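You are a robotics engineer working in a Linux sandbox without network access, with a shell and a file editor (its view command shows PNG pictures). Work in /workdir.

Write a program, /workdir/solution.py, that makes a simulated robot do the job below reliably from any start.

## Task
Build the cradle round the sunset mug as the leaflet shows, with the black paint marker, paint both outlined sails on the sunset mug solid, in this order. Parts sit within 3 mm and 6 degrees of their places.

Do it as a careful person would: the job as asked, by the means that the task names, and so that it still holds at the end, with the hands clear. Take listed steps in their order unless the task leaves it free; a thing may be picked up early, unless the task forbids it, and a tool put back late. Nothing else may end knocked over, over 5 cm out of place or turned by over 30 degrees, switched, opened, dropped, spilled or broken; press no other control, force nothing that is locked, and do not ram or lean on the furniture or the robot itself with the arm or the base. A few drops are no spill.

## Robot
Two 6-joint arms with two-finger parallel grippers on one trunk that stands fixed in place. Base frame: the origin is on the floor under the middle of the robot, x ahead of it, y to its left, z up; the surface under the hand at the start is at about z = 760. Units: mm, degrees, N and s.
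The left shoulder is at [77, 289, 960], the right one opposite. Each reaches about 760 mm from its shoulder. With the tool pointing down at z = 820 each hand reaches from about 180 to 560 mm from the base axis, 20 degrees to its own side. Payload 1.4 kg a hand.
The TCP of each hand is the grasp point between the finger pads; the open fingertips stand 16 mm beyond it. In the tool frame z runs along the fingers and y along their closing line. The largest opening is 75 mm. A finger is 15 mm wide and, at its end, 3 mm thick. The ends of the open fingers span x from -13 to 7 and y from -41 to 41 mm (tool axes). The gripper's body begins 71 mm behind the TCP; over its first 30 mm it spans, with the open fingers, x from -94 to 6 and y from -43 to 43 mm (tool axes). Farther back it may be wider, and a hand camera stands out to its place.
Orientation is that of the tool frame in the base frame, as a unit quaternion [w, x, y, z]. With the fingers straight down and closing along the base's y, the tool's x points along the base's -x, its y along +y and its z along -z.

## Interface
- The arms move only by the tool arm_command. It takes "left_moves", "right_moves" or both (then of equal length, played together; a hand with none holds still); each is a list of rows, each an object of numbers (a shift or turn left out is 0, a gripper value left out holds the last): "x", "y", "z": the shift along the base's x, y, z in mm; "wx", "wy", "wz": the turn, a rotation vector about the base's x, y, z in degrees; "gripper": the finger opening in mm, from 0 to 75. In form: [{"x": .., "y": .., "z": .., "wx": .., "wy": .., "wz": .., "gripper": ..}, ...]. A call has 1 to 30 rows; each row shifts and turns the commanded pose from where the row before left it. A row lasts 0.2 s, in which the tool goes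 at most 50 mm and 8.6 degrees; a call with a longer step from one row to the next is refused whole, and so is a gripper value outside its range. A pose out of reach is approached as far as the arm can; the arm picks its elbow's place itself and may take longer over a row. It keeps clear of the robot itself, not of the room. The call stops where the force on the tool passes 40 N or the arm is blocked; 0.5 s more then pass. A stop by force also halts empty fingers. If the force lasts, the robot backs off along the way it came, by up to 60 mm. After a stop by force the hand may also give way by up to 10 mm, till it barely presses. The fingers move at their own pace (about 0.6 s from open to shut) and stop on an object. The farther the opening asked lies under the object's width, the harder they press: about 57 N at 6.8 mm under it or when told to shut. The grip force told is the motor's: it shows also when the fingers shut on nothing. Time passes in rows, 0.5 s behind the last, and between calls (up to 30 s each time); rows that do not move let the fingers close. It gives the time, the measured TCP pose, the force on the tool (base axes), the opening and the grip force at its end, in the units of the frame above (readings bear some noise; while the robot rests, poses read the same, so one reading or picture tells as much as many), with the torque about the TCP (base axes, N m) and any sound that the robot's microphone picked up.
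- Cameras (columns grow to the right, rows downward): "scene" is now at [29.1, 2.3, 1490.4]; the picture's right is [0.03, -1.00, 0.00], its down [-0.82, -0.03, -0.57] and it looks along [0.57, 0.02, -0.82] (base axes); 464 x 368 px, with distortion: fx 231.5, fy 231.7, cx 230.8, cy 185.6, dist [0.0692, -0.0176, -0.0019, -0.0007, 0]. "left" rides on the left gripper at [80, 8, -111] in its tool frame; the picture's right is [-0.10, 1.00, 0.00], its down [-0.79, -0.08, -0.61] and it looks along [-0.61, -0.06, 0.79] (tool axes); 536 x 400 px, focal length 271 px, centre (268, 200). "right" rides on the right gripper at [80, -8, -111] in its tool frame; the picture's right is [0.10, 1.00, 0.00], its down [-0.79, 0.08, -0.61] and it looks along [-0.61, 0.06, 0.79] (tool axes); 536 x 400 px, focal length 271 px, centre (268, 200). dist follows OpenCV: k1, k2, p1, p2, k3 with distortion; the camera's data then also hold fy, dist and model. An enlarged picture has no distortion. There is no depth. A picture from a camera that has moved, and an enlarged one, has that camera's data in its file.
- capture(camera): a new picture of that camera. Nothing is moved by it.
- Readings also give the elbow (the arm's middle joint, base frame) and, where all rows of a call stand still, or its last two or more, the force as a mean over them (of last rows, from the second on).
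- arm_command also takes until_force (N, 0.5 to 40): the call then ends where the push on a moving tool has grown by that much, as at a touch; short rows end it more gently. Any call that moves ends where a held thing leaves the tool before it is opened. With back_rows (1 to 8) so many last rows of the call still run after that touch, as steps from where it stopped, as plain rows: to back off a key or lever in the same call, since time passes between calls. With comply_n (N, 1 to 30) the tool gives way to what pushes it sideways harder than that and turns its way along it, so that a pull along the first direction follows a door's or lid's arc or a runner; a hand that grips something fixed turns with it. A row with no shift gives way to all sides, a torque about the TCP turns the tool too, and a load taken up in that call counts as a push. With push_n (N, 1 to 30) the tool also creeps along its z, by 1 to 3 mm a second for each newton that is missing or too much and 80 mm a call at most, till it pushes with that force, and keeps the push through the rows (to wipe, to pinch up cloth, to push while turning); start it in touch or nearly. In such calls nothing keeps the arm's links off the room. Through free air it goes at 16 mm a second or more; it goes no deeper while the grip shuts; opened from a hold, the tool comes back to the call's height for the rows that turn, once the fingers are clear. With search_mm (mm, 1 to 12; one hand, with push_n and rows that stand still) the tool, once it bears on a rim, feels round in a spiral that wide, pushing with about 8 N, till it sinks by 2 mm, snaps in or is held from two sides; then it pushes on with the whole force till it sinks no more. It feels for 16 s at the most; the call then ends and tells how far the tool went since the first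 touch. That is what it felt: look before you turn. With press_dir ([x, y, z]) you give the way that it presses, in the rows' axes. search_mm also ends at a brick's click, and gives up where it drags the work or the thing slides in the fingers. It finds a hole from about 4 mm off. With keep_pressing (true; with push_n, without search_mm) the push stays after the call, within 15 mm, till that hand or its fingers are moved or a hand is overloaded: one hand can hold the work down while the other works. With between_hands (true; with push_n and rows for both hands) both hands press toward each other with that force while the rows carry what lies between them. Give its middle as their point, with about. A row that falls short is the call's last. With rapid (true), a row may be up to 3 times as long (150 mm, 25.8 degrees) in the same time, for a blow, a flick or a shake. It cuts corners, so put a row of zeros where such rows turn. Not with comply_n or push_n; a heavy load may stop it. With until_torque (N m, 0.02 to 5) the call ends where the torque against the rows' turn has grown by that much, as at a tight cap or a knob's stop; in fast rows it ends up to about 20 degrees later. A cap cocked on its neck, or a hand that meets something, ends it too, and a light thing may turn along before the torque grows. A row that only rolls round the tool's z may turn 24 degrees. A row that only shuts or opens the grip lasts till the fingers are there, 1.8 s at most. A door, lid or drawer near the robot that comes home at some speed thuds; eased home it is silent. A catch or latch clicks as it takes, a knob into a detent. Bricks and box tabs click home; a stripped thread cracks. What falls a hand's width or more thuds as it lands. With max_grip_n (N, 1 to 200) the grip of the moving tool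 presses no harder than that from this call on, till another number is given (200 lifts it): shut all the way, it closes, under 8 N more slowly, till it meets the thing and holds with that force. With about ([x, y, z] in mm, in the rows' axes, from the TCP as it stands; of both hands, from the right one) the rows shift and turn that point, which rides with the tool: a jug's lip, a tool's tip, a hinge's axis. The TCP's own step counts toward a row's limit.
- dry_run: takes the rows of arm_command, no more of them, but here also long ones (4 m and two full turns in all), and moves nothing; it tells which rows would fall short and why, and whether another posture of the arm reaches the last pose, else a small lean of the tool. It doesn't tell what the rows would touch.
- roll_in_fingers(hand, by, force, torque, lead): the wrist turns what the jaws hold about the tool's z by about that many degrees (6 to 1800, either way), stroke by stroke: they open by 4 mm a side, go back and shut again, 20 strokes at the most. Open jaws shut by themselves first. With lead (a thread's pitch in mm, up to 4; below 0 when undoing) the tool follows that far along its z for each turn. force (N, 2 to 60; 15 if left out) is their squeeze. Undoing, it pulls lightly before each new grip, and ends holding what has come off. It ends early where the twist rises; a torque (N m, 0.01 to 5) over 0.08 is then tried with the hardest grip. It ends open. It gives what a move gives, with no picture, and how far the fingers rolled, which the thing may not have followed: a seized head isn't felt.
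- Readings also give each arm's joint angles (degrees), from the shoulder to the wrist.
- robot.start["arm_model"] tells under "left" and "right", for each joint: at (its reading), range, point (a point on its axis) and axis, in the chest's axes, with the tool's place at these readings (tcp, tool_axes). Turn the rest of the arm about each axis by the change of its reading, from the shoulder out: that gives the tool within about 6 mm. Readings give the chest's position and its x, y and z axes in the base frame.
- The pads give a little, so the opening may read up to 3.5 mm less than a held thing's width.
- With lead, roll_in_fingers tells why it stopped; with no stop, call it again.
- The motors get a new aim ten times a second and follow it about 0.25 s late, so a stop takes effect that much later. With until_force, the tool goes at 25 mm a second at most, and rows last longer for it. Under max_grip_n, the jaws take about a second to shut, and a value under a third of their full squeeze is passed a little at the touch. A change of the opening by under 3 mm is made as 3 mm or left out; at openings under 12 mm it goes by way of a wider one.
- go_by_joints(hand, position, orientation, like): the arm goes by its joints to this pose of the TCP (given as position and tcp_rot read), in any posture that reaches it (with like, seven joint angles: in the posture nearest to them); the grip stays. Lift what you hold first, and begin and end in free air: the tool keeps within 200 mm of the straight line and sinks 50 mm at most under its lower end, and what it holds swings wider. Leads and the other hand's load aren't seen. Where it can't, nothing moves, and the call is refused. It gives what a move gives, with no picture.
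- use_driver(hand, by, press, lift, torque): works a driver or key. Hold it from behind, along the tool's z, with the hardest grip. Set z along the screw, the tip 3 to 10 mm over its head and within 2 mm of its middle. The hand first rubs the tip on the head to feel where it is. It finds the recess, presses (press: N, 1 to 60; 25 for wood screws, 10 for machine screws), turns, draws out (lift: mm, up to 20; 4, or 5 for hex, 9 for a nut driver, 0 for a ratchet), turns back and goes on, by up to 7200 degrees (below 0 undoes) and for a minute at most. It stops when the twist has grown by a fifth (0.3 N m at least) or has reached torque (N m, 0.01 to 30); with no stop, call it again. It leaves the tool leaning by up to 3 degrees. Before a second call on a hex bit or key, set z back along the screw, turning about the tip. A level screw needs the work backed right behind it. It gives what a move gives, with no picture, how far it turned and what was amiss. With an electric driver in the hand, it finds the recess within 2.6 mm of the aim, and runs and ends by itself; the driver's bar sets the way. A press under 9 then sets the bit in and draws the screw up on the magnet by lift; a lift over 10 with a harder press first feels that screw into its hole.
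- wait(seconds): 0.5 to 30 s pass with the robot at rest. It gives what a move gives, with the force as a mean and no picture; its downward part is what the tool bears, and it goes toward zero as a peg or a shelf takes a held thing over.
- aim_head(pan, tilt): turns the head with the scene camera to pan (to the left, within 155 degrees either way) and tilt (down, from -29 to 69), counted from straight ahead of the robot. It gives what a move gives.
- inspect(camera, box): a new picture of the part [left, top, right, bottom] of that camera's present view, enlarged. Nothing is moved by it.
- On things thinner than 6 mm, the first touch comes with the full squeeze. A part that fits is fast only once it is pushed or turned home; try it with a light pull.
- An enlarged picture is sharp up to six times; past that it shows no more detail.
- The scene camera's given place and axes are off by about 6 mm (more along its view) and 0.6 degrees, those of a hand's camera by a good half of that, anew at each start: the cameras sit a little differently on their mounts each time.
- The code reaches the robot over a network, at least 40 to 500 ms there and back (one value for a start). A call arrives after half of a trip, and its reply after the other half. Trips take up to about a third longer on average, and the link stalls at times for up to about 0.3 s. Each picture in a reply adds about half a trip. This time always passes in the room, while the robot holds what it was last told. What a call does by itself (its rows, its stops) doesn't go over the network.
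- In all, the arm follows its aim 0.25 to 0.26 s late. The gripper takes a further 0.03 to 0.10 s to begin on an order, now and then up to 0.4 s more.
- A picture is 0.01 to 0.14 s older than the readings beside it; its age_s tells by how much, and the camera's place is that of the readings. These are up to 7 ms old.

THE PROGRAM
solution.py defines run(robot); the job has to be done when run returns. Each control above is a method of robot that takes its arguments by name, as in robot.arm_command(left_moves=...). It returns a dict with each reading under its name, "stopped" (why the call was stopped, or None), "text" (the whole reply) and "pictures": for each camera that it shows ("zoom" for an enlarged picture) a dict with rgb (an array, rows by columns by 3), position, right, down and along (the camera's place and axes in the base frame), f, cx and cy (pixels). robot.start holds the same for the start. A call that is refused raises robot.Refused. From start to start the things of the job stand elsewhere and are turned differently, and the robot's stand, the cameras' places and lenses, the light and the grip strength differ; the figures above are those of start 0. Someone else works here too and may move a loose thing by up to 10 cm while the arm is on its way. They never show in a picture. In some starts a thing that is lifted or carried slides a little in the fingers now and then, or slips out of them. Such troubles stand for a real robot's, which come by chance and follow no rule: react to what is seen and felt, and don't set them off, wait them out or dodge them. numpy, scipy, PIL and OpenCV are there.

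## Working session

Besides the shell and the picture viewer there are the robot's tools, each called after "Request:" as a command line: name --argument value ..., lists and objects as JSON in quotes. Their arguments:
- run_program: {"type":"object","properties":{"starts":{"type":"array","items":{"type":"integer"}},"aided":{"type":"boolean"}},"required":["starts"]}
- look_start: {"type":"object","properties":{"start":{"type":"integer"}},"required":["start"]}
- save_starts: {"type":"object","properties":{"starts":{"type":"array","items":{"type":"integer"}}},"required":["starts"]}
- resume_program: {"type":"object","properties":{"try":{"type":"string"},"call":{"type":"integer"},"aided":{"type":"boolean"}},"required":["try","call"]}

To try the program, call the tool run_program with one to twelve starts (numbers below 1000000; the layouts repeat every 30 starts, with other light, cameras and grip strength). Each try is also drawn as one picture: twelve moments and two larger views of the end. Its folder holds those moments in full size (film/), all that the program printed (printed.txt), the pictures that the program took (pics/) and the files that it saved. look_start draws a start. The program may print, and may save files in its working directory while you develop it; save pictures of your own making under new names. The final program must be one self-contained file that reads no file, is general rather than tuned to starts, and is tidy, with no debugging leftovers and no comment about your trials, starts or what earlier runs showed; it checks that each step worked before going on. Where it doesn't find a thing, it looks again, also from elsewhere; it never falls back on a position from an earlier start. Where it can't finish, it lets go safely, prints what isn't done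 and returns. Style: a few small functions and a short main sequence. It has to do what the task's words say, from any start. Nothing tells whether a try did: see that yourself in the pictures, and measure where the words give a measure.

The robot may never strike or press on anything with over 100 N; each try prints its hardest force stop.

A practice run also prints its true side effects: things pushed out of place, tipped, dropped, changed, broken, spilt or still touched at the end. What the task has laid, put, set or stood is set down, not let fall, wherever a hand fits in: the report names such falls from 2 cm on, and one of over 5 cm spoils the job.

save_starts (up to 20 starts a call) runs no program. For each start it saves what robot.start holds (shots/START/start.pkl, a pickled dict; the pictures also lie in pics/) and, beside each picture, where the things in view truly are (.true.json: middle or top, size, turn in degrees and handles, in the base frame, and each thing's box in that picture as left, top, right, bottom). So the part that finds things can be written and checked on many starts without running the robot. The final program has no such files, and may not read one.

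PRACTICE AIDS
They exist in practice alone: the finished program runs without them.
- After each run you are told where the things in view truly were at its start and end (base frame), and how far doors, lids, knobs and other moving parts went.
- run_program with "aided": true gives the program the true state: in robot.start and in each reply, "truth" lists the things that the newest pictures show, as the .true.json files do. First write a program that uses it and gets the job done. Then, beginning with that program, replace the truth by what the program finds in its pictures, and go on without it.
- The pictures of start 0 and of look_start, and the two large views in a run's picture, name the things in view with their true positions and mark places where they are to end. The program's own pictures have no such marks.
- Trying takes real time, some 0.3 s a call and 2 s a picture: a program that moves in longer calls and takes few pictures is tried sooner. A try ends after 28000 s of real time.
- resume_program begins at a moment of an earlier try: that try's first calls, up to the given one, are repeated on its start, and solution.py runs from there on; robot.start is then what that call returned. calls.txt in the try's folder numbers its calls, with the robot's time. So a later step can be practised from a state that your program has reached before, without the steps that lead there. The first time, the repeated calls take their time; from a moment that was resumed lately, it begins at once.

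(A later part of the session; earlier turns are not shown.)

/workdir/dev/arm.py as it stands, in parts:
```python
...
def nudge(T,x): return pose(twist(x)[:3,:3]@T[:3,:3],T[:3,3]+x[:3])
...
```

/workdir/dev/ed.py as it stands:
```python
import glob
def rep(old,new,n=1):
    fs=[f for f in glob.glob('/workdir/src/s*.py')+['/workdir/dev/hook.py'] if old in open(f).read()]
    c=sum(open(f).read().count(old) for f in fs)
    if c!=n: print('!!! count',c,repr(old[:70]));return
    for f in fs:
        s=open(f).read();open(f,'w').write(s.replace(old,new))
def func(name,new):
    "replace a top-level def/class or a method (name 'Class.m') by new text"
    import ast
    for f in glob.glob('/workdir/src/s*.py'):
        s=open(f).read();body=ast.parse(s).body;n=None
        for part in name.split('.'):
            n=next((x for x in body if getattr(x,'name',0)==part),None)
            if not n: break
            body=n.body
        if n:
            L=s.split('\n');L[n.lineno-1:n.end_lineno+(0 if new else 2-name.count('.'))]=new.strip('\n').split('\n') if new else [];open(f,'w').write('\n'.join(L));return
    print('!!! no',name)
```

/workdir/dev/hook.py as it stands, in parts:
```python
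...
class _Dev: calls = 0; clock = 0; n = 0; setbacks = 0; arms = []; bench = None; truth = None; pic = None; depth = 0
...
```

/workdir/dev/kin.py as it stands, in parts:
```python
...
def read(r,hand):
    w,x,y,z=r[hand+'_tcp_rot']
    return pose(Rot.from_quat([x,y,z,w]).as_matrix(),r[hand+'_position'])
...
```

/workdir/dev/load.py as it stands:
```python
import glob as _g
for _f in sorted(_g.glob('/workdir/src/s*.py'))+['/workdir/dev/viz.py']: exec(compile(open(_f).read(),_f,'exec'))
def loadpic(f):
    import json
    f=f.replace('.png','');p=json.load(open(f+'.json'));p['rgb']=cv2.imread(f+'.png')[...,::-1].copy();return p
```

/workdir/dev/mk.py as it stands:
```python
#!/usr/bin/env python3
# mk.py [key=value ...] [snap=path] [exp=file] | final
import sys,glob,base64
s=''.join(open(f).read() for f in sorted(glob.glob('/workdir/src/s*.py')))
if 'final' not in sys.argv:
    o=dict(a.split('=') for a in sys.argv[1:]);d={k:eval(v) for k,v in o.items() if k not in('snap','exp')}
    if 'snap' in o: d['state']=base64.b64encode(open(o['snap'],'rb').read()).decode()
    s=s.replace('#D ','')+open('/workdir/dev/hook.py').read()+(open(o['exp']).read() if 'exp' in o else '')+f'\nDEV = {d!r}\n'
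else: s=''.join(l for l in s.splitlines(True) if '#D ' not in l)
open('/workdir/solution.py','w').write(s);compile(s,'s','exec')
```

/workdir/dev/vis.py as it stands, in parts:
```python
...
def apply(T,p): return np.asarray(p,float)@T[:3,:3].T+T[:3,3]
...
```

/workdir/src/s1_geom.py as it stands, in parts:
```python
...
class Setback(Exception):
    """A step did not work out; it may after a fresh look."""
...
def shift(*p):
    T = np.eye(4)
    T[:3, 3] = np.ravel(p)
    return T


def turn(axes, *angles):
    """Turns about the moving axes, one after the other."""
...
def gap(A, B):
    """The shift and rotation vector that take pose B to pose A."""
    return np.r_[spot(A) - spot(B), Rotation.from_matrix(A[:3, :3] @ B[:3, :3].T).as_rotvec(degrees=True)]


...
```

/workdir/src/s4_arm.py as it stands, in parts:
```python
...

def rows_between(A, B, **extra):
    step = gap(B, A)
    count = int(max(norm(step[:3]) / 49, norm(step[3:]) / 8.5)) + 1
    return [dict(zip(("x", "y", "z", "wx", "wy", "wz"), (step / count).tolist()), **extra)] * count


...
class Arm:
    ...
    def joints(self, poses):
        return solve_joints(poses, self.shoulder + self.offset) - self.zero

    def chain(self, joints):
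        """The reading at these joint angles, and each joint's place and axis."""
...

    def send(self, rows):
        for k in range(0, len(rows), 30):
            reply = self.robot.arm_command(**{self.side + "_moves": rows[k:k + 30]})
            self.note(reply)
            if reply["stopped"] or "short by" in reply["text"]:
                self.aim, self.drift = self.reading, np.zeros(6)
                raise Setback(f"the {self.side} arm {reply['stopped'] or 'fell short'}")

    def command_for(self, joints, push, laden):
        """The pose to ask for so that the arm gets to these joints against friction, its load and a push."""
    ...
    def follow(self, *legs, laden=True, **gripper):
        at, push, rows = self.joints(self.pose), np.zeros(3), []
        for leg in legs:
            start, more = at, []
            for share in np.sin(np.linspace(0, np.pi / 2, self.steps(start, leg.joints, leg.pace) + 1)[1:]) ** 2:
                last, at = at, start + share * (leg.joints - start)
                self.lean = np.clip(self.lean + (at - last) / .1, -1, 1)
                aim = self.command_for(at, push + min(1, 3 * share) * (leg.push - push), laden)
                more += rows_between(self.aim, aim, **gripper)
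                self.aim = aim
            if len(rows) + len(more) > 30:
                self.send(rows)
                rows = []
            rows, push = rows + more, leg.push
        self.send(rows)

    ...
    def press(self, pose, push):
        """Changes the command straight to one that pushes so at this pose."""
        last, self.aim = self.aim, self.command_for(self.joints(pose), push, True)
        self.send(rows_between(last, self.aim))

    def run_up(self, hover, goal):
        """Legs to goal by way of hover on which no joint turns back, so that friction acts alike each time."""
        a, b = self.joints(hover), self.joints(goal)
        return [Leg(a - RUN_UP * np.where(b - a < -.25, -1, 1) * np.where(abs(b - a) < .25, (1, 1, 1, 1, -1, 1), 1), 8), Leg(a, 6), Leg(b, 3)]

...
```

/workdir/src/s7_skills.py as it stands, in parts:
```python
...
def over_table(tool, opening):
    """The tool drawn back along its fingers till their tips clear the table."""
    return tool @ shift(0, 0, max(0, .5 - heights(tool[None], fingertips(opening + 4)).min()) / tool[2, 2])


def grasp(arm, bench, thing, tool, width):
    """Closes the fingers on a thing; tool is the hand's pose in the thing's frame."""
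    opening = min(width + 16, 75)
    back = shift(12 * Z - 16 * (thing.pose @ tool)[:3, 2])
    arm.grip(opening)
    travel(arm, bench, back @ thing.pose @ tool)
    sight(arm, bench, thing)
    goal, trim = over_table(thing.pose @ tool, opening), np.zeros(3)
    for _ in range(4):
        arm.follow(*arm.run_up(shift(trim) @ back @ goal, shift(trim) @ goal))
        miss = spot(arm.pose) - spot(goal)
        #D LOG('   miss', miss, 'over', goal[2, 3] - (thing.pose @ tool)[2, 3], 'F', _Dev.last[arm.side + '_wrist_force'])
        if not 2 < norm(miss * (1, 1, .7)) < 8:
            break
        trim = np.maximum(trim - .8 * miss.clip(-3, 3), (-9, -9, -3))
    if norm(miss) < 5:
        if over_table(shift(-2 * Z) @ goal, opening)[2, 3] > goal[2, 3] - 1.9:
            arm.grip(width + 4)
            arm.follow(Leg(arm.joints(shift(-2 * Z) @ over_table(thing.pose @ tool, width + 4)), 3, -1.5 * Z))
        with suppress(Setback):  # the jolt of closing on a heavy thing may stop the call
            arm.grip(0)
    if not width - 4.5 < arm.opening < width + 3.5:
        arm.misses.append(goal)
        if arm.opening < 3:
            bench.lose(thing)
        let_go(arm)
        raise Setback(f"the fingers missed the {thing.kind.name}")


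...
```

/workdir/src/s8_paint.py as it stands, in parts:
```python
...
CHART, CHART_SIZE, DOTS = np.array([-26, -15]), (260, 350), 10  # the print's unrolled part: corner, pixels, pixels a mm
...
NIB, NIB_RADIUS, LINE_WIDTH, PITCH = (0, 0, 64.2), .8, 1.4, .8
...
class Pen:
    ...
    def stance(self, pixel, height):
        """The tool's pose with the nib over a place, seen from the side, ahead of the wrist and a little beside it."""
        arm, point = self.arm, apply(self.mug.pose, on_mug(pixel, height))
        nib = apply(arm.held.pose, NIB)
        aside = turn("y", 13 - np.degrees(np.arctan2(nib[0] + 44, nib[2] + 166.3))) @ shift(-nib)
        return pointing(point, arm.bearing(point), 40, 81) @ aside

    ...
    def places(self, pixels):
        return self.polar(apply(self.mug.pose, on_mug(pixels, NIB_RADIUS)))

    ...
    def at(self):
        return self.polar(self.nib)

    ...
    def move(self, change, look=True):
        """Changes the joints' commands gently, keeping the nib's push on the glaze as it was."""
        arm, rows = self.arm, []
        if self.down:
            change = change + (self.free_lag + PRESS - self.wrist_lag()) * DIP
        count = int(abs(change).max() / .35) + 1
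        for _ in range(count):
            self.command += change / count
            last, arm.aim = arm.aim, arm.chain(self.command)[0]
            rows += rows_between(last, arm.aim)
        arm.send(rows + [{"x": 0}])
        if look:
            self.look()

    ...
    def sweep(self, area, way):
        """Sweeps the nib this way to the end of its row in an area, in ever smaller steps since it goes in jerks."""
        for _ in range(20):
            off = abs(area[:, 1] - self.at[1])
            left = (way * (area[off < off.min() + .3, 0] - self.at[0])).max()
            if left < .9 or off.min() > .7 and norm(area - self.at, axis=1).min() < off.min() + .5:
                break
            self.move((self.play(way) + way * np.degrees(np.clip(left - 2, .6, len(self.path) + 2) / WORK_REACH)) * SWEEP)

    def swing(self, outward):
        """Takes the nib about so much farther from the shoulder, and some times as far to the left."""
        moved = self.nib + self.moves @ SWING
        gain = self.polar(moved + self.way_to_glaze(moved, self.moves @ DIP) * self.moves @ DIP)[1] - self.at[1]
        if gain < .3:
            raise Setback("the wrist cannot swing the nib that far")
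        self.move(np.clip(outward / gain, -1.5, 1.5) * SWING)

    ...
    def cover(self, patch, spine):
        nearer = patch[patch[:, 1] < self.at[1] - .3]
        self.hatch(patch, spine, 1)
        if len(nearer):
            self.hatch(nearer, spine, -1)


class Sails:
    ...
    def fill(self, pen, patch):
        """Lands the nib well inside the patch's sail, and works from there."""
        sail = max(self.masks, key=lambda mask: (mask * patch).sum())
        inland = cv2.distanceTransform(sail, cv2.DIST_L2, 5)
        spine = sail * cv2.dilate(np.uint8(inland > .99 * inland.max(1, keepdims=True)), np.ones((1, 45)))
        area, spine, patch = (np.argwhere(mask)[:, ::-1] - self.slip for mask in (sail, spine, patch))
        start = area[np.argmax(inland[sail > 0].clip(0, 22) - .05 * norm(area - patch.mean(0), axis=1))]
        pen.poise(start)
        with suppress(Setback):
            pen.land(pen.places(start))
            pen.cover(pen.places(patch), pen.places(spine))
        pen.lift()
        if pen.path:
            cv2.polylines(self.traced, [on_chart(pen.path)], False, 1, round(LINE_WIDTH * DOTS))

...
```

```bash
cd /workdir/dev; cat > t51.py <<'E'
from load import *
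import pickle,sys
for a in sys.argv[1:]:
    r,c0,c1=a.split(':'); r='%03d_start%s'%(int(r.split('/')[0]),r.split('/')[1]); c0,c1=int(c0),int(c1)
    rec=[x for x in pickle.load(open(f'../runs/{r}/rec.pkl','rb')) if c0<=x['call']<=c1 and x['down']]; print(a)
    A=np.array([np.r_[x['call'],41*np.arctan2(*x['nib'][:2]),x['q'][1:],apply(x['held'],NIB),(x['command']-x['q'])[1:]] for x in rec]);A[:,2:10]-=A[:4,2:10].mean(0)
    for k in np.array_split(A,10): m=k.mean(0);print(int(m[0]),'w%.1f'%m[1],'dq',m[2:7].round(2),'nib',m[7:10].round(1),'lag',m[10:].round(1))
E
python3 t51.py 40/31:1429:1836 40/39:746:1065 40/46:1184:1459
```

```text
40/31:1429:1836
1449 w2.4 dq [ 0.06 -0.02  0.06  0.06 -0.13] nib [ 0.  0. -0.] lag [-0.5 -0.5  1.8  0.6  0.6]
1490 w1.8 dq [ 0.09 -0.02 -0.18  0.78 -0.2 ] nib [ 0.   0.1 -0.1] lag [-0.6 -0.5  1.8  1.   0.7]
1530 w1.6 dq [-0.07 -0.1  -0.16  1.93 -0.02] nib [ 0.1  0.1 -0.2] lag [-0.4 -0.4  1.8  1.1  0.5]
1570 w2.4 dq [-0.27 -0.29  0.35  3.26 -0.1 ] nib [ 0.2  0.1 -0.4] lag [-0.2 -0.2  1.8  1.1  0.6]
1610 w1.8 dq [-0.31 -0.37  0.27  4.7  -0.17] nib [ 0.2  0.1 -0.5] lag [-0.2 -0.1  1.8  1.1  0.7]
1650 w1.4 dq [-0.36 -0.46  0.27  5.94 -0.19] nib [ 0.3  0.  -0.6] lag [-0.1 -0.1  1.9  1.1  0.7]
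1690 w0.5 dq [-0.37 -0.45 -0.03  7.49 -0.21] nib [ 0.4  0.1 -0.8] lag [-0.1 -0.1  1.9  1.1  0.7]
1730 w1.1 dq [-0.33 -0.41  0.02  6.23 -0.09] nib [ 0.5  0.1 -1. ] lag [-0.1 -0.1  1.8  1.2  0.6]
1770 w2.1 dq [-0.28 -0.39  0.18  5.37 -0.11] nib [ 0.6  0.1 -1.1] lag [-0.2 -0.1  1.8  1.3  0.6]
1810 w4.1 dq [-0.34 -0.38  0.55  4.19  0.19] nib [ 0.6  0.1 -1.3] lag [-0.1 -0.1  1.8  1.3  0.3]
40/39:746:1065
761 w-2.6 dq [-0.18  0.06  0.25  0.1  -0.16] nib [ 0.  0. -0.] lag [ 1.1 -0.3  1.   1.6 -0.2]
793 w-2.7 dq [-0.33  0.05  0.3   1.11 -0.23] nib [ 0.1  0.  -0.2] lag [ 1.2 -0.3  1.1  1.6 -0.1]
825 w-3.3 dq [-0.43 -0.    0.29  2.18 -0.24] nib [ 0.1 -0.  -0.2] lag [ 1.3 -0.3  1.1  1.5 -0.1]
857 w-3.6 dq [-0.55 -0.09  0.4   3.33 -0.24] nib [ 0.1 -0.  -0.2] lag [ 1.5 -0.2  1.1  1.7 -0.1]
889 w-4.1 dq [-0.67 -0.19  0.48  4.73 -0.2 ] nib [ 0.1 -0.1 -0.3] lag [ 1.6 -0.1  1.1  1.6 -0.2]
921 w-4.5 dq [-0.68 -0.26  0.45  6.06 -0.21] nib [ 0.1 -0.  -0.3] lag [ 1.6  0.   1.1  1.6 -0.1]
953 w-5.3 dq [-0.71 -0.25  0.22  7.48 -0.21] nib [ 0.1 -0.  -0.4] lag [ 1.6 -0.   1.1  1.5 -0.1]
984 w-5.9 dq [-0.85 -0.18 -0.05  8.9  -0.07] nib [ 0.1 -0.  -0.5] lag [ 1.8 -0.1  1.1  1.9 -0.3]
1014 w-6.5 dq [-0.99 -0.22 -0.03 11.08 -0.14] nib [ 0.2 -0.  -0.6] lag [ 1.9 -0.   1.1  1.6 -0.2]
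1044 w-7.6 dq [-1.04 -0.19 -0.35 13.85 -0.16] nib [ 0.1  0.  -0.5] lag [ 2.  -0.1  1.1  1.6 -0.2]
40/46:1184:1459
1197 w1.0 dq [-0.01 -0.02  0.1   0.14 -0.06] nib [-0.  0.  0.] lag [-0.7  0.6  1.   0.8 -0.8]
1225 w1.4 dq [-0.12 -0.02  0.23  1.14 -0.36] nib [ 0.  0. -0.] lag [-0.6  0.6  1.   0.8 -0.5]
1253 w0.8 dq [-0.15 -0.1   0.19  2.39 -0.5 ] nib [ 0.1  0.  -0.1] lag [-0.5  0.7  1.   0.7 -0.3]
1281 w0.8 dq [-0.18 -0.08  0.07  3.11 -0.42] nib [ 0.1  0.  -0.2] lag [-0.5  0.7  1.   1.  -0.4]
1309 w0.6 dq [-0.18 -0.12 -0.08  4.4  -0.41] nib [ 0.2 -0.  -0.5] lag [-0.5  0.7  1.   0.6 -0.4]
1336 w-0.2 dq [-0.22 -0.13 -0.2   5.19 -0.45] nib [ 0.3 -0.  -0.6] lag [-0.5  0.7  1.   0.5 -0.4]
1362 w1.3 dq [-0.2  -0.11  0.08  3.28 -0.26] nib [ 0.3  0.  -0.6] lag [-0.5  0.7  1.   0.6 -0.6]
1388 w2.9 dq [-0.16 -0.12  0.41  1.94 -0.14] nib [ 0.3  0.  -0.6] lag [-0.5  0.7  1.   0.7 -0.7]
1414 w4.2 dq [-0.12 -0.12  0.6   1.06 -0.13] nib [ 0.4  0.  -0.7] lag [-0.6  0.7  1.   0.5 -0.7]
1440 w5.0 dq [-0.12 -0.06  0.73  0.4  -0.27] nib [ 0.4  0.1 -0.8] lag [-0.6  0.7  1.   0.5 -0.5]
```

```bash
cd /workdir/dev; head -5 ../runs/040_start39/calls.txt; cat > x_round.py <<'E'
def experiment(robot):
    def pos(r): return np.r_[r['right_position'], Rotation.from_quat(np.roll(r['right_tcp_rot'], -1)).as_euler('xyz', degrees=True)]
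    def home():
        robot.arm_command(right_moves=[dict(x=-10, y=-10, z=-10, wz=-3)] * 2 + [dict(x=5, y=5, z=5, wz=1.5)] * 4)
        return pos(_Dev.last)
    p = home(); q = home(); print('repeat', q - p); p = q
    for name, rows, n in (('y.04', [dict(y=.04)] * 25 + [dict(y=-1)], 6), ('y.36', [dict(y=.36)] * 25 + [dict(y=-9)], 6),
                          ('wz.04', [dict(wz=.04)] * 25 + [dict(wz=-1)], 4),
                          ('z.004', [dict(z=.104)] * 25 + [dict(z=-2.6)], 12), ('zero', [dict(x=0)], 30)):
        for _ in range(n): robot.arm_command(right_moves=rows)
        q = home(); print(name, q - p); p = q
E
python3 mk.py exp=x_round.py
```

```text
1 1.4 s aim_head
2 4.9 s arm_command
3 10.2 s arm_command
4 10.4 s capture
5 10.8 s inspect
```

Request:
run_program --starts '[39]'

```text
start 39: the program ran to its end; ended at 205 s after 65 calls; force stops 0; side effects: none; picture: runs/041_start39/film.png
truly, at the start (base frame, mm): vee block middle [426.0, 159.0, 792.0], turned -89.0 degrees; vee block middle [478.0, 160.0, 792.0], turned -89.0 degrees; stop peg middle [454.0, 82.0, 802.0], turned -89.0 degrees; stop peg middle [454.0, 38.0, 802.0], turned -89.0 degrees; stop peg middle [455.0, -6.0, 802.0], turned -89.0 degrees; hand rest middle [374.0, 249.0, 793.0], turned 29.0 degrees; cork pad middle [449.0, 295.0, 781.0], turned -89.0 degrees; sunset mug middle [590.0, -115.0, 792.0], turned -83.0 degrees; black paint marker middle [434.0, -165.0, 766.0], turned 164.0 degrees; hair dryer middle [553.0, 455.0, 789.0], turned -152.0 degrees; hair dryer switch middle [598.0, 446.0, 805.0], slid to -0.0 (shut 0.0, open 16.0); small ware board middle [452.0, 142.0, 770.0], turned -89.0 degrees; cradle base middle [575.0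, -305.0, 771.0], turned -90.0 degrees
truly, at the end (base frame, mm): vee block middle [426.0, 159.0, 792.0], turned -89.0 degrees; vee block middle [478.0, 160.0, 792.0], turned -89.0 degrees; stop peg middle [454.0, 82.0, 802.0], turned -89.0 degrees; stop peg middle [454.0, 38.0, 802.0], turned -89.0 degrees; stop peg middle [455.0, -6.0, 802.0], turned -89.0 degrees; hand rest middle [374.0, 249.0, 793.0], turned 29.0 degrees; cork pad middle [449.0, 295.0, 781.0], turned -89.0 degrees; sunset mug middle [590.0, -115.0, 792.0], turned -83.0 degrees; black paint marker middle [434.0, -165.0, 766.0], turned 164.0 degrees; hair dryer middle [553.0, 455.0, 789.0], turned -152.0 degrees; hair dryer switch middle [598.0, 446.0, 805.0], slid to -0.0 (shut 0.0, open 16.0); small ware board middle [452.0, 142.0, 770.0], turned -89.0 degrees; cradle base middle [575.0, -305.0, 771.0], turned -90.0 degrees
truly, parts that move: hair dryer switch slides from 0 (shut) to 16 (open) mm: -0 at the start, -0 to -0 on the way, -0 at the end
repeat [ 1.7 -0.3 -0.7 -0.1  0.1 -0. ]
y.04 [-0.9 -5.8 -0.1  0.1  0.  -0.5]
y.36 [-0.2  4.8  0.1 -0.1  0.1  0.5]
wz.04 [-0.1  1.3  2.  -0.  -0.1 -0.2]
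z.004 [-0.6 -0.8 -4.5  0.   0.1  0.2]
zero [ 0.2 -0.9  2.1  0.1 -0.2 -0.1]
clock 204.8 calls 65
```

```bash
cd /workdir/dev; python3 - <<'E'
s=open('x_round.py').read()
i=s.index("    for name, rows, n in");j=s.index("        for _ in range(n)")
s=s[:i]+"    for name, rows, n in (('wz.0085', [dict(wz=.0085)] * 29 + [dict(wz=-.0085*29)], 40),):\n"+s[j:]
open('x_round.py','w').write(s)
E
python3 mk.py exp=x_round.py
```

```text
(no output)
```

Request:
run_program --starts '[39]'

```text
start 39: the program ran to its end; ended at 274 s after 43 calls; force stops 0; side effects: none; picture: runs/042_start39/film.png
truly, at the start (base frame, mm): vee block middle [426.0, 159.0, 792.0], turned -89.0 degrees; vee block middle [478.0, 160.0, 792.0], turned -89.0 degrees; stop peg middle [454.0, 82.0, 802.0], turned -89.0 degrees; stop peg middle [454.0, 38.0, 802.0], turned -89.0 degrees; stop peg middle [455.0, -6.0, 802.0], turned -89.0 degrees; hand rest middle [374.0, 249.0, 793.0], turned 29.0 degrees; cork pad middle [449.0, 295.0, 781.0], turned -89.0 degrees; sunset mug middle [590.0, -115.0, 792.0], turned -83.0 degrees; black paint marker middle [434.0, -165.0, 766.0], turned 164.0 degrees; hair dryer middle [553.0, 455.0, 789.0], turned -152.0 degrees; hair dryer switch middle [598.0, 446.0, 805.0], slid to -0.0 (shut 0.0, open 16.0); small ware board middle [452.0, 142.0, 770.0], turned -89.0 degrees; cradle base middle [575.0, -305.0, 771.0], turned -90.0 degrees
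truly, at the end (base frame, mm): vee block middle [426.0, 159.0, 792.0], turned -89.0 degrees; vee block middle [478.0, 160.0, 792.0], turned -89.0 degrees; stop peg middle [454.0, 82.0, 802.0], turned -89.0 degrees; stop peg middle [454.0, 38.0, 802.0], turned -89.0 degrees; stop peg middle [455.0, -6.0, 802.0], turned -89.0 degrees; hand rest middle [374.0, 249.0, 793.0], turned 29.0 degrees; cork pad middle [449.0, 295.0, 781.0], turned -89.0 degrees; sunset mug middle [590.0, -115.0, 792.0], turned -83.0 degrees; black paint marker middle [434.0, -165.0, 766.0], turned 164.0 degrees; hair dryer middle [553.0, 455.0, 789.0], turned -152.0 degrees; hair dryer switch middle [598.0, 446.0, 805.0], slid to -0.0 (shut 0.0, open 16.0); small ware board middle [452.0, 142.0, 770.0], turned -89.0 degrees; cradle base middle [575.0, -305.0, 771.0], turned -90.0 degrees
truly, parts that move: hair dryer switch slides from 0 (shut) to 16 (open) mm: -0 at the start, -0 to -0 on the way, -0 at the end
repeat [ 1.7 -0.3 -0.7 -0.1  0.1 -0. ]
wz.0085 [  -1.9    0.7    0.3 -359.9   -0.1 -358.5]
clock 273.4 calls 43
```

```bash
cd /workdir/dev; cat > /tmp/e.py <<'E'
from ed import *
func('rows_between','')
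rep('''    def send(self, rows):''','''    def rows_to(self, aim, **gripper):
        """Rows that take the command to aim. They are rounded as the robot rounds them, so that no error builds up."""
        step = gap(aim, self.aim)
        count = int(max(norm(step[:3]) / 49, norm(step[3:]) / 8.5)) + 1
        row = np.r_[np.round(step[:3] / count, 1), np.round(step[3:] / count, 2)]
        self.aim = nudge(self.aim, count * row)
        return [dict(zip(("x", "y", "z", "wx", "wy", "wz"), row.tolist()), **gripper)] * count

    def send(self, rows):''')
rep('''                aim = self.command_for(at, push + min(1, 3 * share) * (leg.push - push), laden)
                more += rows_between(self.aim, aim, **gripper)
                self.aim = aim
''','''                more += self.rows_to(self.command_for(at, push + min(1, 3 * share) * (leg.push - push), laden), **gripper)
''')
rep('''        last, self.aim = self.aim, self.command_for(self.joints(pose), push, True)
        self.send(rows_between(last, self.aim))''','''        self.send(self.rows_to(self.command_for(self.joints(pose), push, True)))''')
rep('''            last, arm.aim = arm.aim, arm.chain(self.command)[0]
            rows += rows_between(last, arm.aim)''','''            rows += arm.rows_to(arm.chain(self.command)[0])''')
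E
PYTHONPATH=. python3 /tmp/e.py; grep -n rows_between ../src/*;  python3 t46.py 40/46:1326:1350 40/31:1688:1712 | cut -c1-90
```

```text
40/46:1326:1350
1326 D -18.5 0.7 d0.1 | 0.0 0.0 0.0 0.0 0.0 0.0 | -1.1 -0.4 0.6 1.2 0.2 -0.6
1328 D -19.3 0.6 d-0.0 | -0.3 0.1 -0.2 0.1 0.5 -0.2 | -0.7 -0.5 0.8 0.9 0.6 -0.4
1330 D -14.5 0.1 d0.1 | 1.1 0.0 -0.1 0.1 -0.2 -0.2 | -0.3 -0.4 0.7 1.0 1.3 -0.4
1332 D -13.5 -0.4 d0.4 | 1.2 0.1 -0.1 0.2 0.0 -0.4 | -0.2 -0.5 0.8 1.0 1.1 -0.2
1334 D -13.4 -0.4 d0.1 | 0.8 0.1 -0.1 0.2 0.3 -0.2 | -1.0 -0.5 0.8 1.0 0.9 -0.4
1336 D -14.2 -0.6 d0.2 | 0.2 0.1 -0.1 0.0 0.8 -0.4 | -0.9 -0.5 0.7 1.2 0.3 -0.2
1338 D -15.7 -0.8 d0.4 | -0.1 0.1 -0.1 0.1 0.8 -0.5 | -0.9 -0.5 0.7 1.0 0.3 -0.1
1340 D -15.8 -0.8 d0.3 | -0.1 0.1 -0.2 0.1 0.8 -0.4 | -1.0 -0.5 0.8 1.0 0.3 -0.2
1342 D -20.2 -0.8 d1.2 | -0.3 0.1 -0.1 -0.0 0.1 -0.4 | -0.8 -0.5 0.7 1.1 -0.2 -0.2
1344 D -20.9 -0.5 d1.4 | 0.1 -0.0 -0.1 -0.0 -0.4 -0.1 | -0.3 -0.4 0.7 1.0 0.3 -0.5
1346 D -19.7 -0.3 d1.3 | 0.5 0.1 -0.1 -0.0 -0.6 -0.1 | -0.2 -0.5 0.7 1.0 0.5 -0.5
1348 D -17.8 -0.4 d1.3 | 0.8 0.1 -0.1 0.0 -0.6 -0.2 | -0.3 -0.5 0.7 1.0 0.5 -0.4
1350 D -17.8 -0.4 d1.2 | 0.8 0.1 -0.1 0.0 -0.6 -0.2 | -0.2 -0.5 0.7 1.0 0.5 -0.4
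40/31:1688:1712
1689 D -6.5 0.9 d-0.3 | 0.0 0.0 0.0 0.0 0.0 0.0 | 0.4 -0.1 -0.1 1.9 1.8 0.7
1691 D -0.7 0.8 d-0.3 | 0.9 0.0 -0.0 0.1 0.0 -0.1 | 0.3 -0.1 -0.1 1.8 1.8 0.7
1693 D -6.5 1.0 d-1.4 | -1.3 0.1 -0.1 0.0 1.3 -0.1 | -0.6 -0.2 0.0 1.9 0.5 0.8
1695 D -14.9 0.9 d-1.1 | -2.8 -0.0 0.1 -0.2 1.5 -0.1 | -0.7 -0.0 -0.2 2.0 0.4 0.8
1697 D -17.3 0.9 d-1.0 | -3.2 -0.0 0.1 -0.2 1.4 -0.0 | -0.5 -0.0 -0.2 1.9 0.5 0.7
1699 D -19.2 0.8 d-0.8 | -3.4 0.0 -0.0 -0.1 1.2 0.1 | -0.4 -0.1 -0.1 1.7 0.6 0.6
1701 D -19.9 0.8 d-0.8 | -3.7 0.0 -0.1 -0.1 1.6 -0.1 | -0.2 -0.1 -0.1 1.8 1.0 0.8
1703 D -10.3 -0.3 d0.2 | -1.3 0.0 -0.0 -0.2 0.7 -0.0 | -0.0 -0.1 -0.1 2.0 1.8 0.7
1705 D -10.9 -0.7 d0.1 | -2.0 0.1 -0.2 -0.1 1.2 -0.0 | -0.7 -0.2 0.0 1.8 1.3 0.7
1707 D -15.2 -1.1 d0.2 | -3.2 0.1 -0.1 -0.2 1.9 -0.1 | -0.4 -0.1 0.0 1.9 0.6 0.8
1709 D -17.7 -1.1 d0.5 | -3.4 -0.0 0.0 -0.4 1.5 -0.1 | -0.1 -0.0 -0.2 2.1 0.2 0.8
1711 D -21.0 -0.6 d0.7 | -3.4 0.0 -0.1 -0.2 0.6 0.0 | -0.2 -0.1 -0.0 1.6 0.4 0.7
```

```bash
cd /workdir/dev; cat > /tmp/e.py <<'E'
from ed import *
func('Pen.cover','')
func('Pen.hatch','''
    def hatch(self, patch, spine):
        """Paints rows from where the nib is across the greater part of a patch, on the way keeping to the spine."""
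        area, way = np.vstack([patch, spine]), 1 if np.median(patch[:, 1]) > self.at[1] else -1
        for _ in range(30):
            if norm(area - self.at, axis=1).min() > 5:
                raise Setback("the nib has left the sail")
            self.sweep(area, way)
            self.sweep(area, -way)
            left = (way * (patch[:, 1] - self.at[1])).max()
            if left < .55:
                break
            self.swing(way * min(PITCH, left - .15))
''')
rep('pen.cover(pen.places(patch)','pen.hatch(pen.places(patch)')
rep('off < off.min() + .3, 0]','off < off.min() + .15, 0]')
rep('np.clip(outward / gain, -1.5, 1.5)','np.clip(outward / gain, -1.2, 1.2)')
rep('turn("y", 13 - np','turn("y", 12 - np')
rep('''        start = area[np.argmax(inland[sail > 0].clip(0, 22) - .05 * norm(area - patch.mean(0), axis=1))]
''','''        far_end = patch[patch[:, 1] < patch[0, 1] + 2 * DOTS, 0].mean(), patch[0, 1]
        start = area[np.argmax(inland[sail > 0].clip(0, 15) - .05 * norm(area - far_end, axis=1))]
''')
rep('''"""Lands the nib well inside the patch's sail, and works from there."""''','''"""Lands the nib well inside the sail, near the patch's far end since it is best drawn inward, and hatches."""''')
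E
PYTHONPATH=. python3 /tmp/e.py; sed -n '/def hatch/,/^class Sails/p' ../src/s8_paint.py | tail -6; ./c 040_start31 14 34; ./c 040_start31 540 600 'PICK|SETB|exam|miss|grasp'; ./c 040_start39 395 440 'PICK|SETB|exam|miss|grasp|SOUND'; ./c 040_start46 725 780 'PICK|SETB|exam|miss|grasp|refit'; ./v 4 .6 40/31:23marker 40/46:735marker,750marker,745exmarker
```

```text
            if left < .55:
                break
            self.swing(way * min(PITCH, left - .15))


class Sails:
17 examined base [0 0 0 0 0 0] off [-4.1 -1.1 -0.6] zero [-0.2 -0 0.1 -0.5 0.8 5.6]
20 examined marker [-0.1 0.1 0.2 0.7 1.3 -0.2] off [-4.9 -1.5 4 ] zero [-0.2 -0 0.1 -0.5 0.8 5.6]
20 PICK marker right 5.85 w 12 gc 0.7 False [525.4 -237.4 766.5] tilt 29.72 at [-10 0 2]
23 !! black paint marker is not seen where it should be
23 refit marker 0.07 255 [-7.6 3.8 0.3 0.1 -0 -3 ]
31 survey lost: [] base [623.9 -350.9 0.2]
33 examined marker [-0.2 0.1 0.4 0.5 1.5 -0.2] off [-4 -1.3 3.8] zero [-0.2 -0 0.1 -0.5 0.8 5.6]
33 PICK marker right 4.79 w 12 gc 0.7 False [459 -298.1 766.6] tilt 1.59 at [-11 0 8]
546 examined pad [1.3 0.3 -0.1 -1.6 -14.4 -0.8] off [-16.7 5.9 8.8] zero [-0.3 0.2 0.3 -2.9 0.1 1.5]
546 PICK pad left 14.06 w 22 gc 1.1 False [570.9 222.2 772.9] tilt 22.65 at [-12 4 0]
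551 miss [-0.4 -0.1 2.3] over 0.00 F [-5.1, 0.4, 3.4]
552 grasped 21.40 [0.1 -0.4 2.1 0.5 -0.2 -0.1]
554 SETBACK no clear way for the left hand
572 examined pad [1.9 0.1 -0.3 -6.3 -14.9 -0.3] off [-11 1.5 8.4] zero [-0.3 0.2 0.3 -2.9 0.1 1.5]
572 PICK pad left 10.74 w 54 gc 0.0 False [335.9 298.3 772.7] tilt 14.04 at [-4 0 8]
576 miss [0.9 1.1 2.3] over 0.00 F [0.4, -1.9, 3.0]
577 miss [0.5 -0.4 2.2] over 0.00 F [-0.1, -0.2, 4.5]
580 grasped 53.60 [-0.6 -2.2 1.5 -0.5 0.1 0.5]
401 examined rest [-0.2 0 0.4 1.3 0.6 -1.1] off [-14.6 -3 7.3] zero [-0.1 0.2 0.3 -1.8 0.9 -0.5]
401 PICK rest left 6.31 w 50 gc 0.0 False [365.6 250.9 793.4] tilt 1.48 at [0 0 26]
405 miss [0.8 1 -0.4] over 0.00 F [-0.6, -1.6, 2.4]
406 grasped 49.30 [0.1 1.1 -1 -0.1 -0.2 0.1]
409 !! left arm  8 (left hand): the held thing left the tool; the commanded pose is now the measured one
422 examined rest [1.4 0.9 -2.7 1.1 0.5 -0.7] off [-14.9 -1.9 7 ] zero [-0.1 0.2 0.3 -1.8 0.9 -0.5]
422 PICK rest left 6.31 w 50 gc 0.0 False [372.4 191.2 793.3] tilt 1.21 at [0 0 26]
426 miss [-0.2 1.4 0.6] over 0.00 F [-0.1, -1.2, 1.4]
427 grasped 49.30 [-0.3 1.4 0.3 0.2 0.2 0.3]
732 examined marker [-0.3 0.2 0.4 0.2 -1.2 0.5] off [-15.4 19 5.2] zero [0 0.4 -0.6 -3.1 -3.3 0 ]
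732 PICK marker right 0.91 w 12 gc 0.7 True [331.2 -516.6 766.7] tilt 29.25 at [-10 0 3]
735 !! black paint marker is not seen where it should be
735 refit marker 0.29 171 [6 -5.8 2.5 -0.2 0.2 -1.9]
745 examined marker [2.8 5 0.3 -0.3 -1.7 0.6] off [-12.8 19.4 4.2] zero [0 0.4 -0.6 -3.1 -3.3 0 ]
745 PICK marker right 0.96 w 12 gc 0.7 True [314.8 -570.5 766.6] tilt 29.40 at [-10 0 3]
748 refit marker 0.92 221 [1.6 2.8 3.4 -2 1.1 -0.9]
749 miss [1.9 3.3 5.8] over 1.30 F [-0.6, 2.3, 6.2]
750 miss [1.2 0.8 5.7] over 1.30 F [0.1, 3.1, 8.0]
751 miss [0.9 0.6 5.7] over 1.30 F [0.1, 4.0, 7.7]
752 miss [-0.3 1.3 5.6] over 1.30 F [0.0, 4.4, 8.3]
755 !! fingers missed the black paint marker
765 examined marker [0.3 0.1 -0.3 2.4 0.8 1.2] off [-12.6 19.2 2.6] zero [0 0.4 -0.6 -3.1 -3.3 0 ]
765 PICK marker right 3.97 w 12 gc 0.7 True [314.8 -571.1 766.3] tilt 29.99 at [-10 0 3]
768 refit marker 0.97 222 [1.9 3.9 4.6 -0.9 0.6 -0.8]
769 miss [1.2 1.9 3.1] over 1.28 F [0.4, 1.8, 3.5]
770 miss [0.2 0.9 3.1] over 1.28 F [1.3, 1.7, 4.5]
771 miss [-1 -1.2 2.9] over 1.28 F [-1.6, 3.1, 5.2]
772 miss [0.1 0.4 3.1] over 1.28 F [1.1, 2.1, 4.5]
775 grasped 11.80 [2.5 -0.3 4 -0.5 -0.7 0 ]
777 refit marker 0.93 111 [0.8 1.2 4.2 1.1 -0.8 0.3]
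780 refit marker 0.94 112 [-0.1 -0.2 0.2 -0.2 0.1 -0.5]
```

View /workdir/pics/m.png

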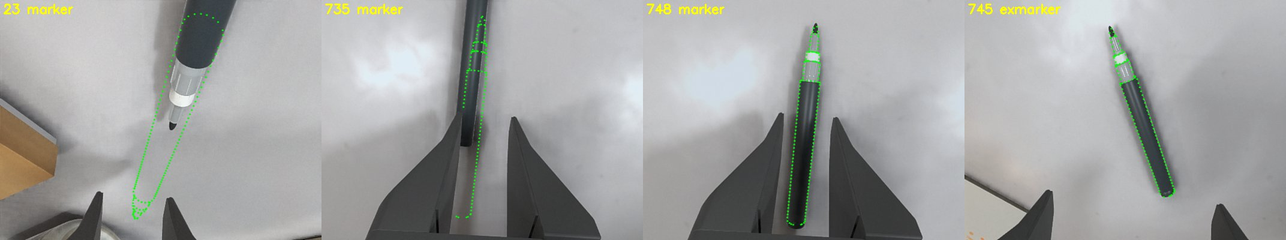

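```bash
cd /workdir/dev; for d in ../runs/040_* ../runs/035_*; do echo "== $d"; awk '/examined base/{b=$0; sub(/.*off/,"",b); sub(/zero.*/,"",b)} /examined marker/{m=1; s=$0; sub(/.*off/,"",s); sub(/zero.*/,"",s); printf "\n%s base%s ex%s", $1,b,s} m&&/refit marker/{s=$0; sub(/.*marker/,"",s); gsub(/[][]/,"",s); split(s,a," "); printf " fit %s", a[5]; if(g){m=0;g=0}} m&&/ miss /{s=$0; gsub(/[][,]/,"",s); split(s,a," "); printf " m%s(%s)", a[6],a[12]} m&&/grasped/{g=1; printf " G"}' $d/log.txt; done | grep -v '^$' | cut -c1-170
```

```text
== ../runs/040_start31
20 base [-4.1 -1.1 -0.6]  ex [-4.9 -1.5 4. ]  fit 0.3
33 base [-4.1 -1.1 -0.6]  ex [-4. -1.3 3.8]  fit 0.3 m0.8(3.0) G fit 0.4
647 base [-8.4 -1. 1.7]  ex [-5.5 4.9 2.3]  fit 2.6 m1.3(3.3) m1.3(4.6) m1.1(5.5) G fit -3.2== ../runs/040_start39
21 base [8.2 1.7 -0.1]  ex [6. 1.1 3.1]  fit 0.9 m1.5(1.8) m0.4(4.0) G fit 0.1
552 base [3.1 1.6 3.7]  ex [7.9 5.9 5.7]  fit 5. m2.4(5.1) m2.4(5.1) G fit 2.3== ../runs/040_start43
20 base [-0.3 1.1 -0.3]  ex [-2. -0.1 3.4]  fit 0.4 m1.1(2.7) G fit 0.1
513 base [-6.8 3.5 2.9]  ex [-3.2 8.7 3.7]  fit 3. m3.1(5.7) m2.9(6.7) m2.8(6.8) G fit -0.6== ../runs/040_start46
22 base [-12.5 3.5 -0.9]  ex [-15.4 3.7 2.7]  fit 1.5 m1.2(1.7) G fit 0.
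732 base [-19.6 3.9 4.3]  ex [-15.4 19. 5.2]  fit 2.5
745 base [-19.6 3.9 4.3]  ex [-12.8 19.4 4.2]  fit 3.4 m5.8(6.2) m5.7(8.0) m5.7(7.7) m5.6(8.3)
765 base [-19.6 3.9 4.3]  ex [-12.6 19.2 2.6]  fit 4.6 m3.1(3.5) m3.1(4.5) m2.9(5.2) m3.1(4.5) G fit 4.2== ../runs/035_start1
20 base [12.6 -22.1 0.3]  ex [8. -19.2 4.1]  fit -0.3 m1.8(1.6) m1.6(1.8) G fit 0.7
731 base [4.6 -21.7 -2.1]  ex [7.3 -14.5 4.6]  fit 4.8 m2.4(6.8) m2.5(5.2) m2.2(7.0) G fit 2.1
2126 base [4.6 -21.7 -2.1]  ex [6.5 -12.3 6. ]  fit 1.4 m2.9(5.4) m2.4(6.4) m2.6(6.5) m2.4(6.1) G fit -6.== ../runs/035_start19
22 base [5.2 4. -0.5]  ex [0.1 0.4 2.8]  fit -1.2 m2.1(1.9) G fit -0.1
492 base [0.3 4. -0. ]  ex [3.7 7.5 2.3]  fit 1.6 m2.3(4.2) m2.2(5.4) G fit -0.1
1961 base [0.3 4. -0. ]  ex [1.3 10.5 1.4]  fit 1.1 m1.8(4.3) m1.9(5.1) G fit 5.6== ../runs/035_start3
22 base [-6.5 1.1 -0.6]  ex [-6.1 -0.4 2.8]  fit 2.2 m0.3(3.2) G fit 0.2
631 base [-13.5 1. 1.8]  ex [-9.3 9.1 2.8]  fit 2.3 m2.2(4.9) G fit 3.5
2074 base [-13.5 1. 1.8]  ex [-9.6 8.8 2.3]  fit 1.9 m2.(3.6) m2.2(6.1) G fit 3.6== ../runs/035_start9
20 base [10.4 10.5 -0.1]  ex [9.4 7.6 3.1]  fit 1. m0.9(2.5) G fit 0.
```

```bash
cd /workdir/dev; cat > /tmp/e.py <<'E'
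from ed import *
rep('''np.zeros(3)
    for _ in range(4):
        arm.follow(*arm.run_up(shift(trim)''','''np.zeros(3)
    on_table = over_table(shift(-2 * Z) @ goal, opening)[2, 3] > goal[2, 3] - 1.9
    for _ in range(4):
        arm.follow(*arm.run_up(shift(trim)''')
rep('''        if not 2 < norm(miss * (1, 1, .7)) < 8:
''','''        error = norm(miss * (1, 1, .45 if on_table else .7))
        if not 2 < error < 8:
''')
rep('''    if norm(miss) < 5:
        if over_table(shift(-2 * Z) @ goal, opening)[2, 3] > goal[2, 3] - 1.9:
''','''    if error < 4:
        if on_table:
''')
E
PYTHONPATH=. python3 /tmp/e.py; python3 mk.py setbacks=10 until=3600
```

```text
(no output)
```

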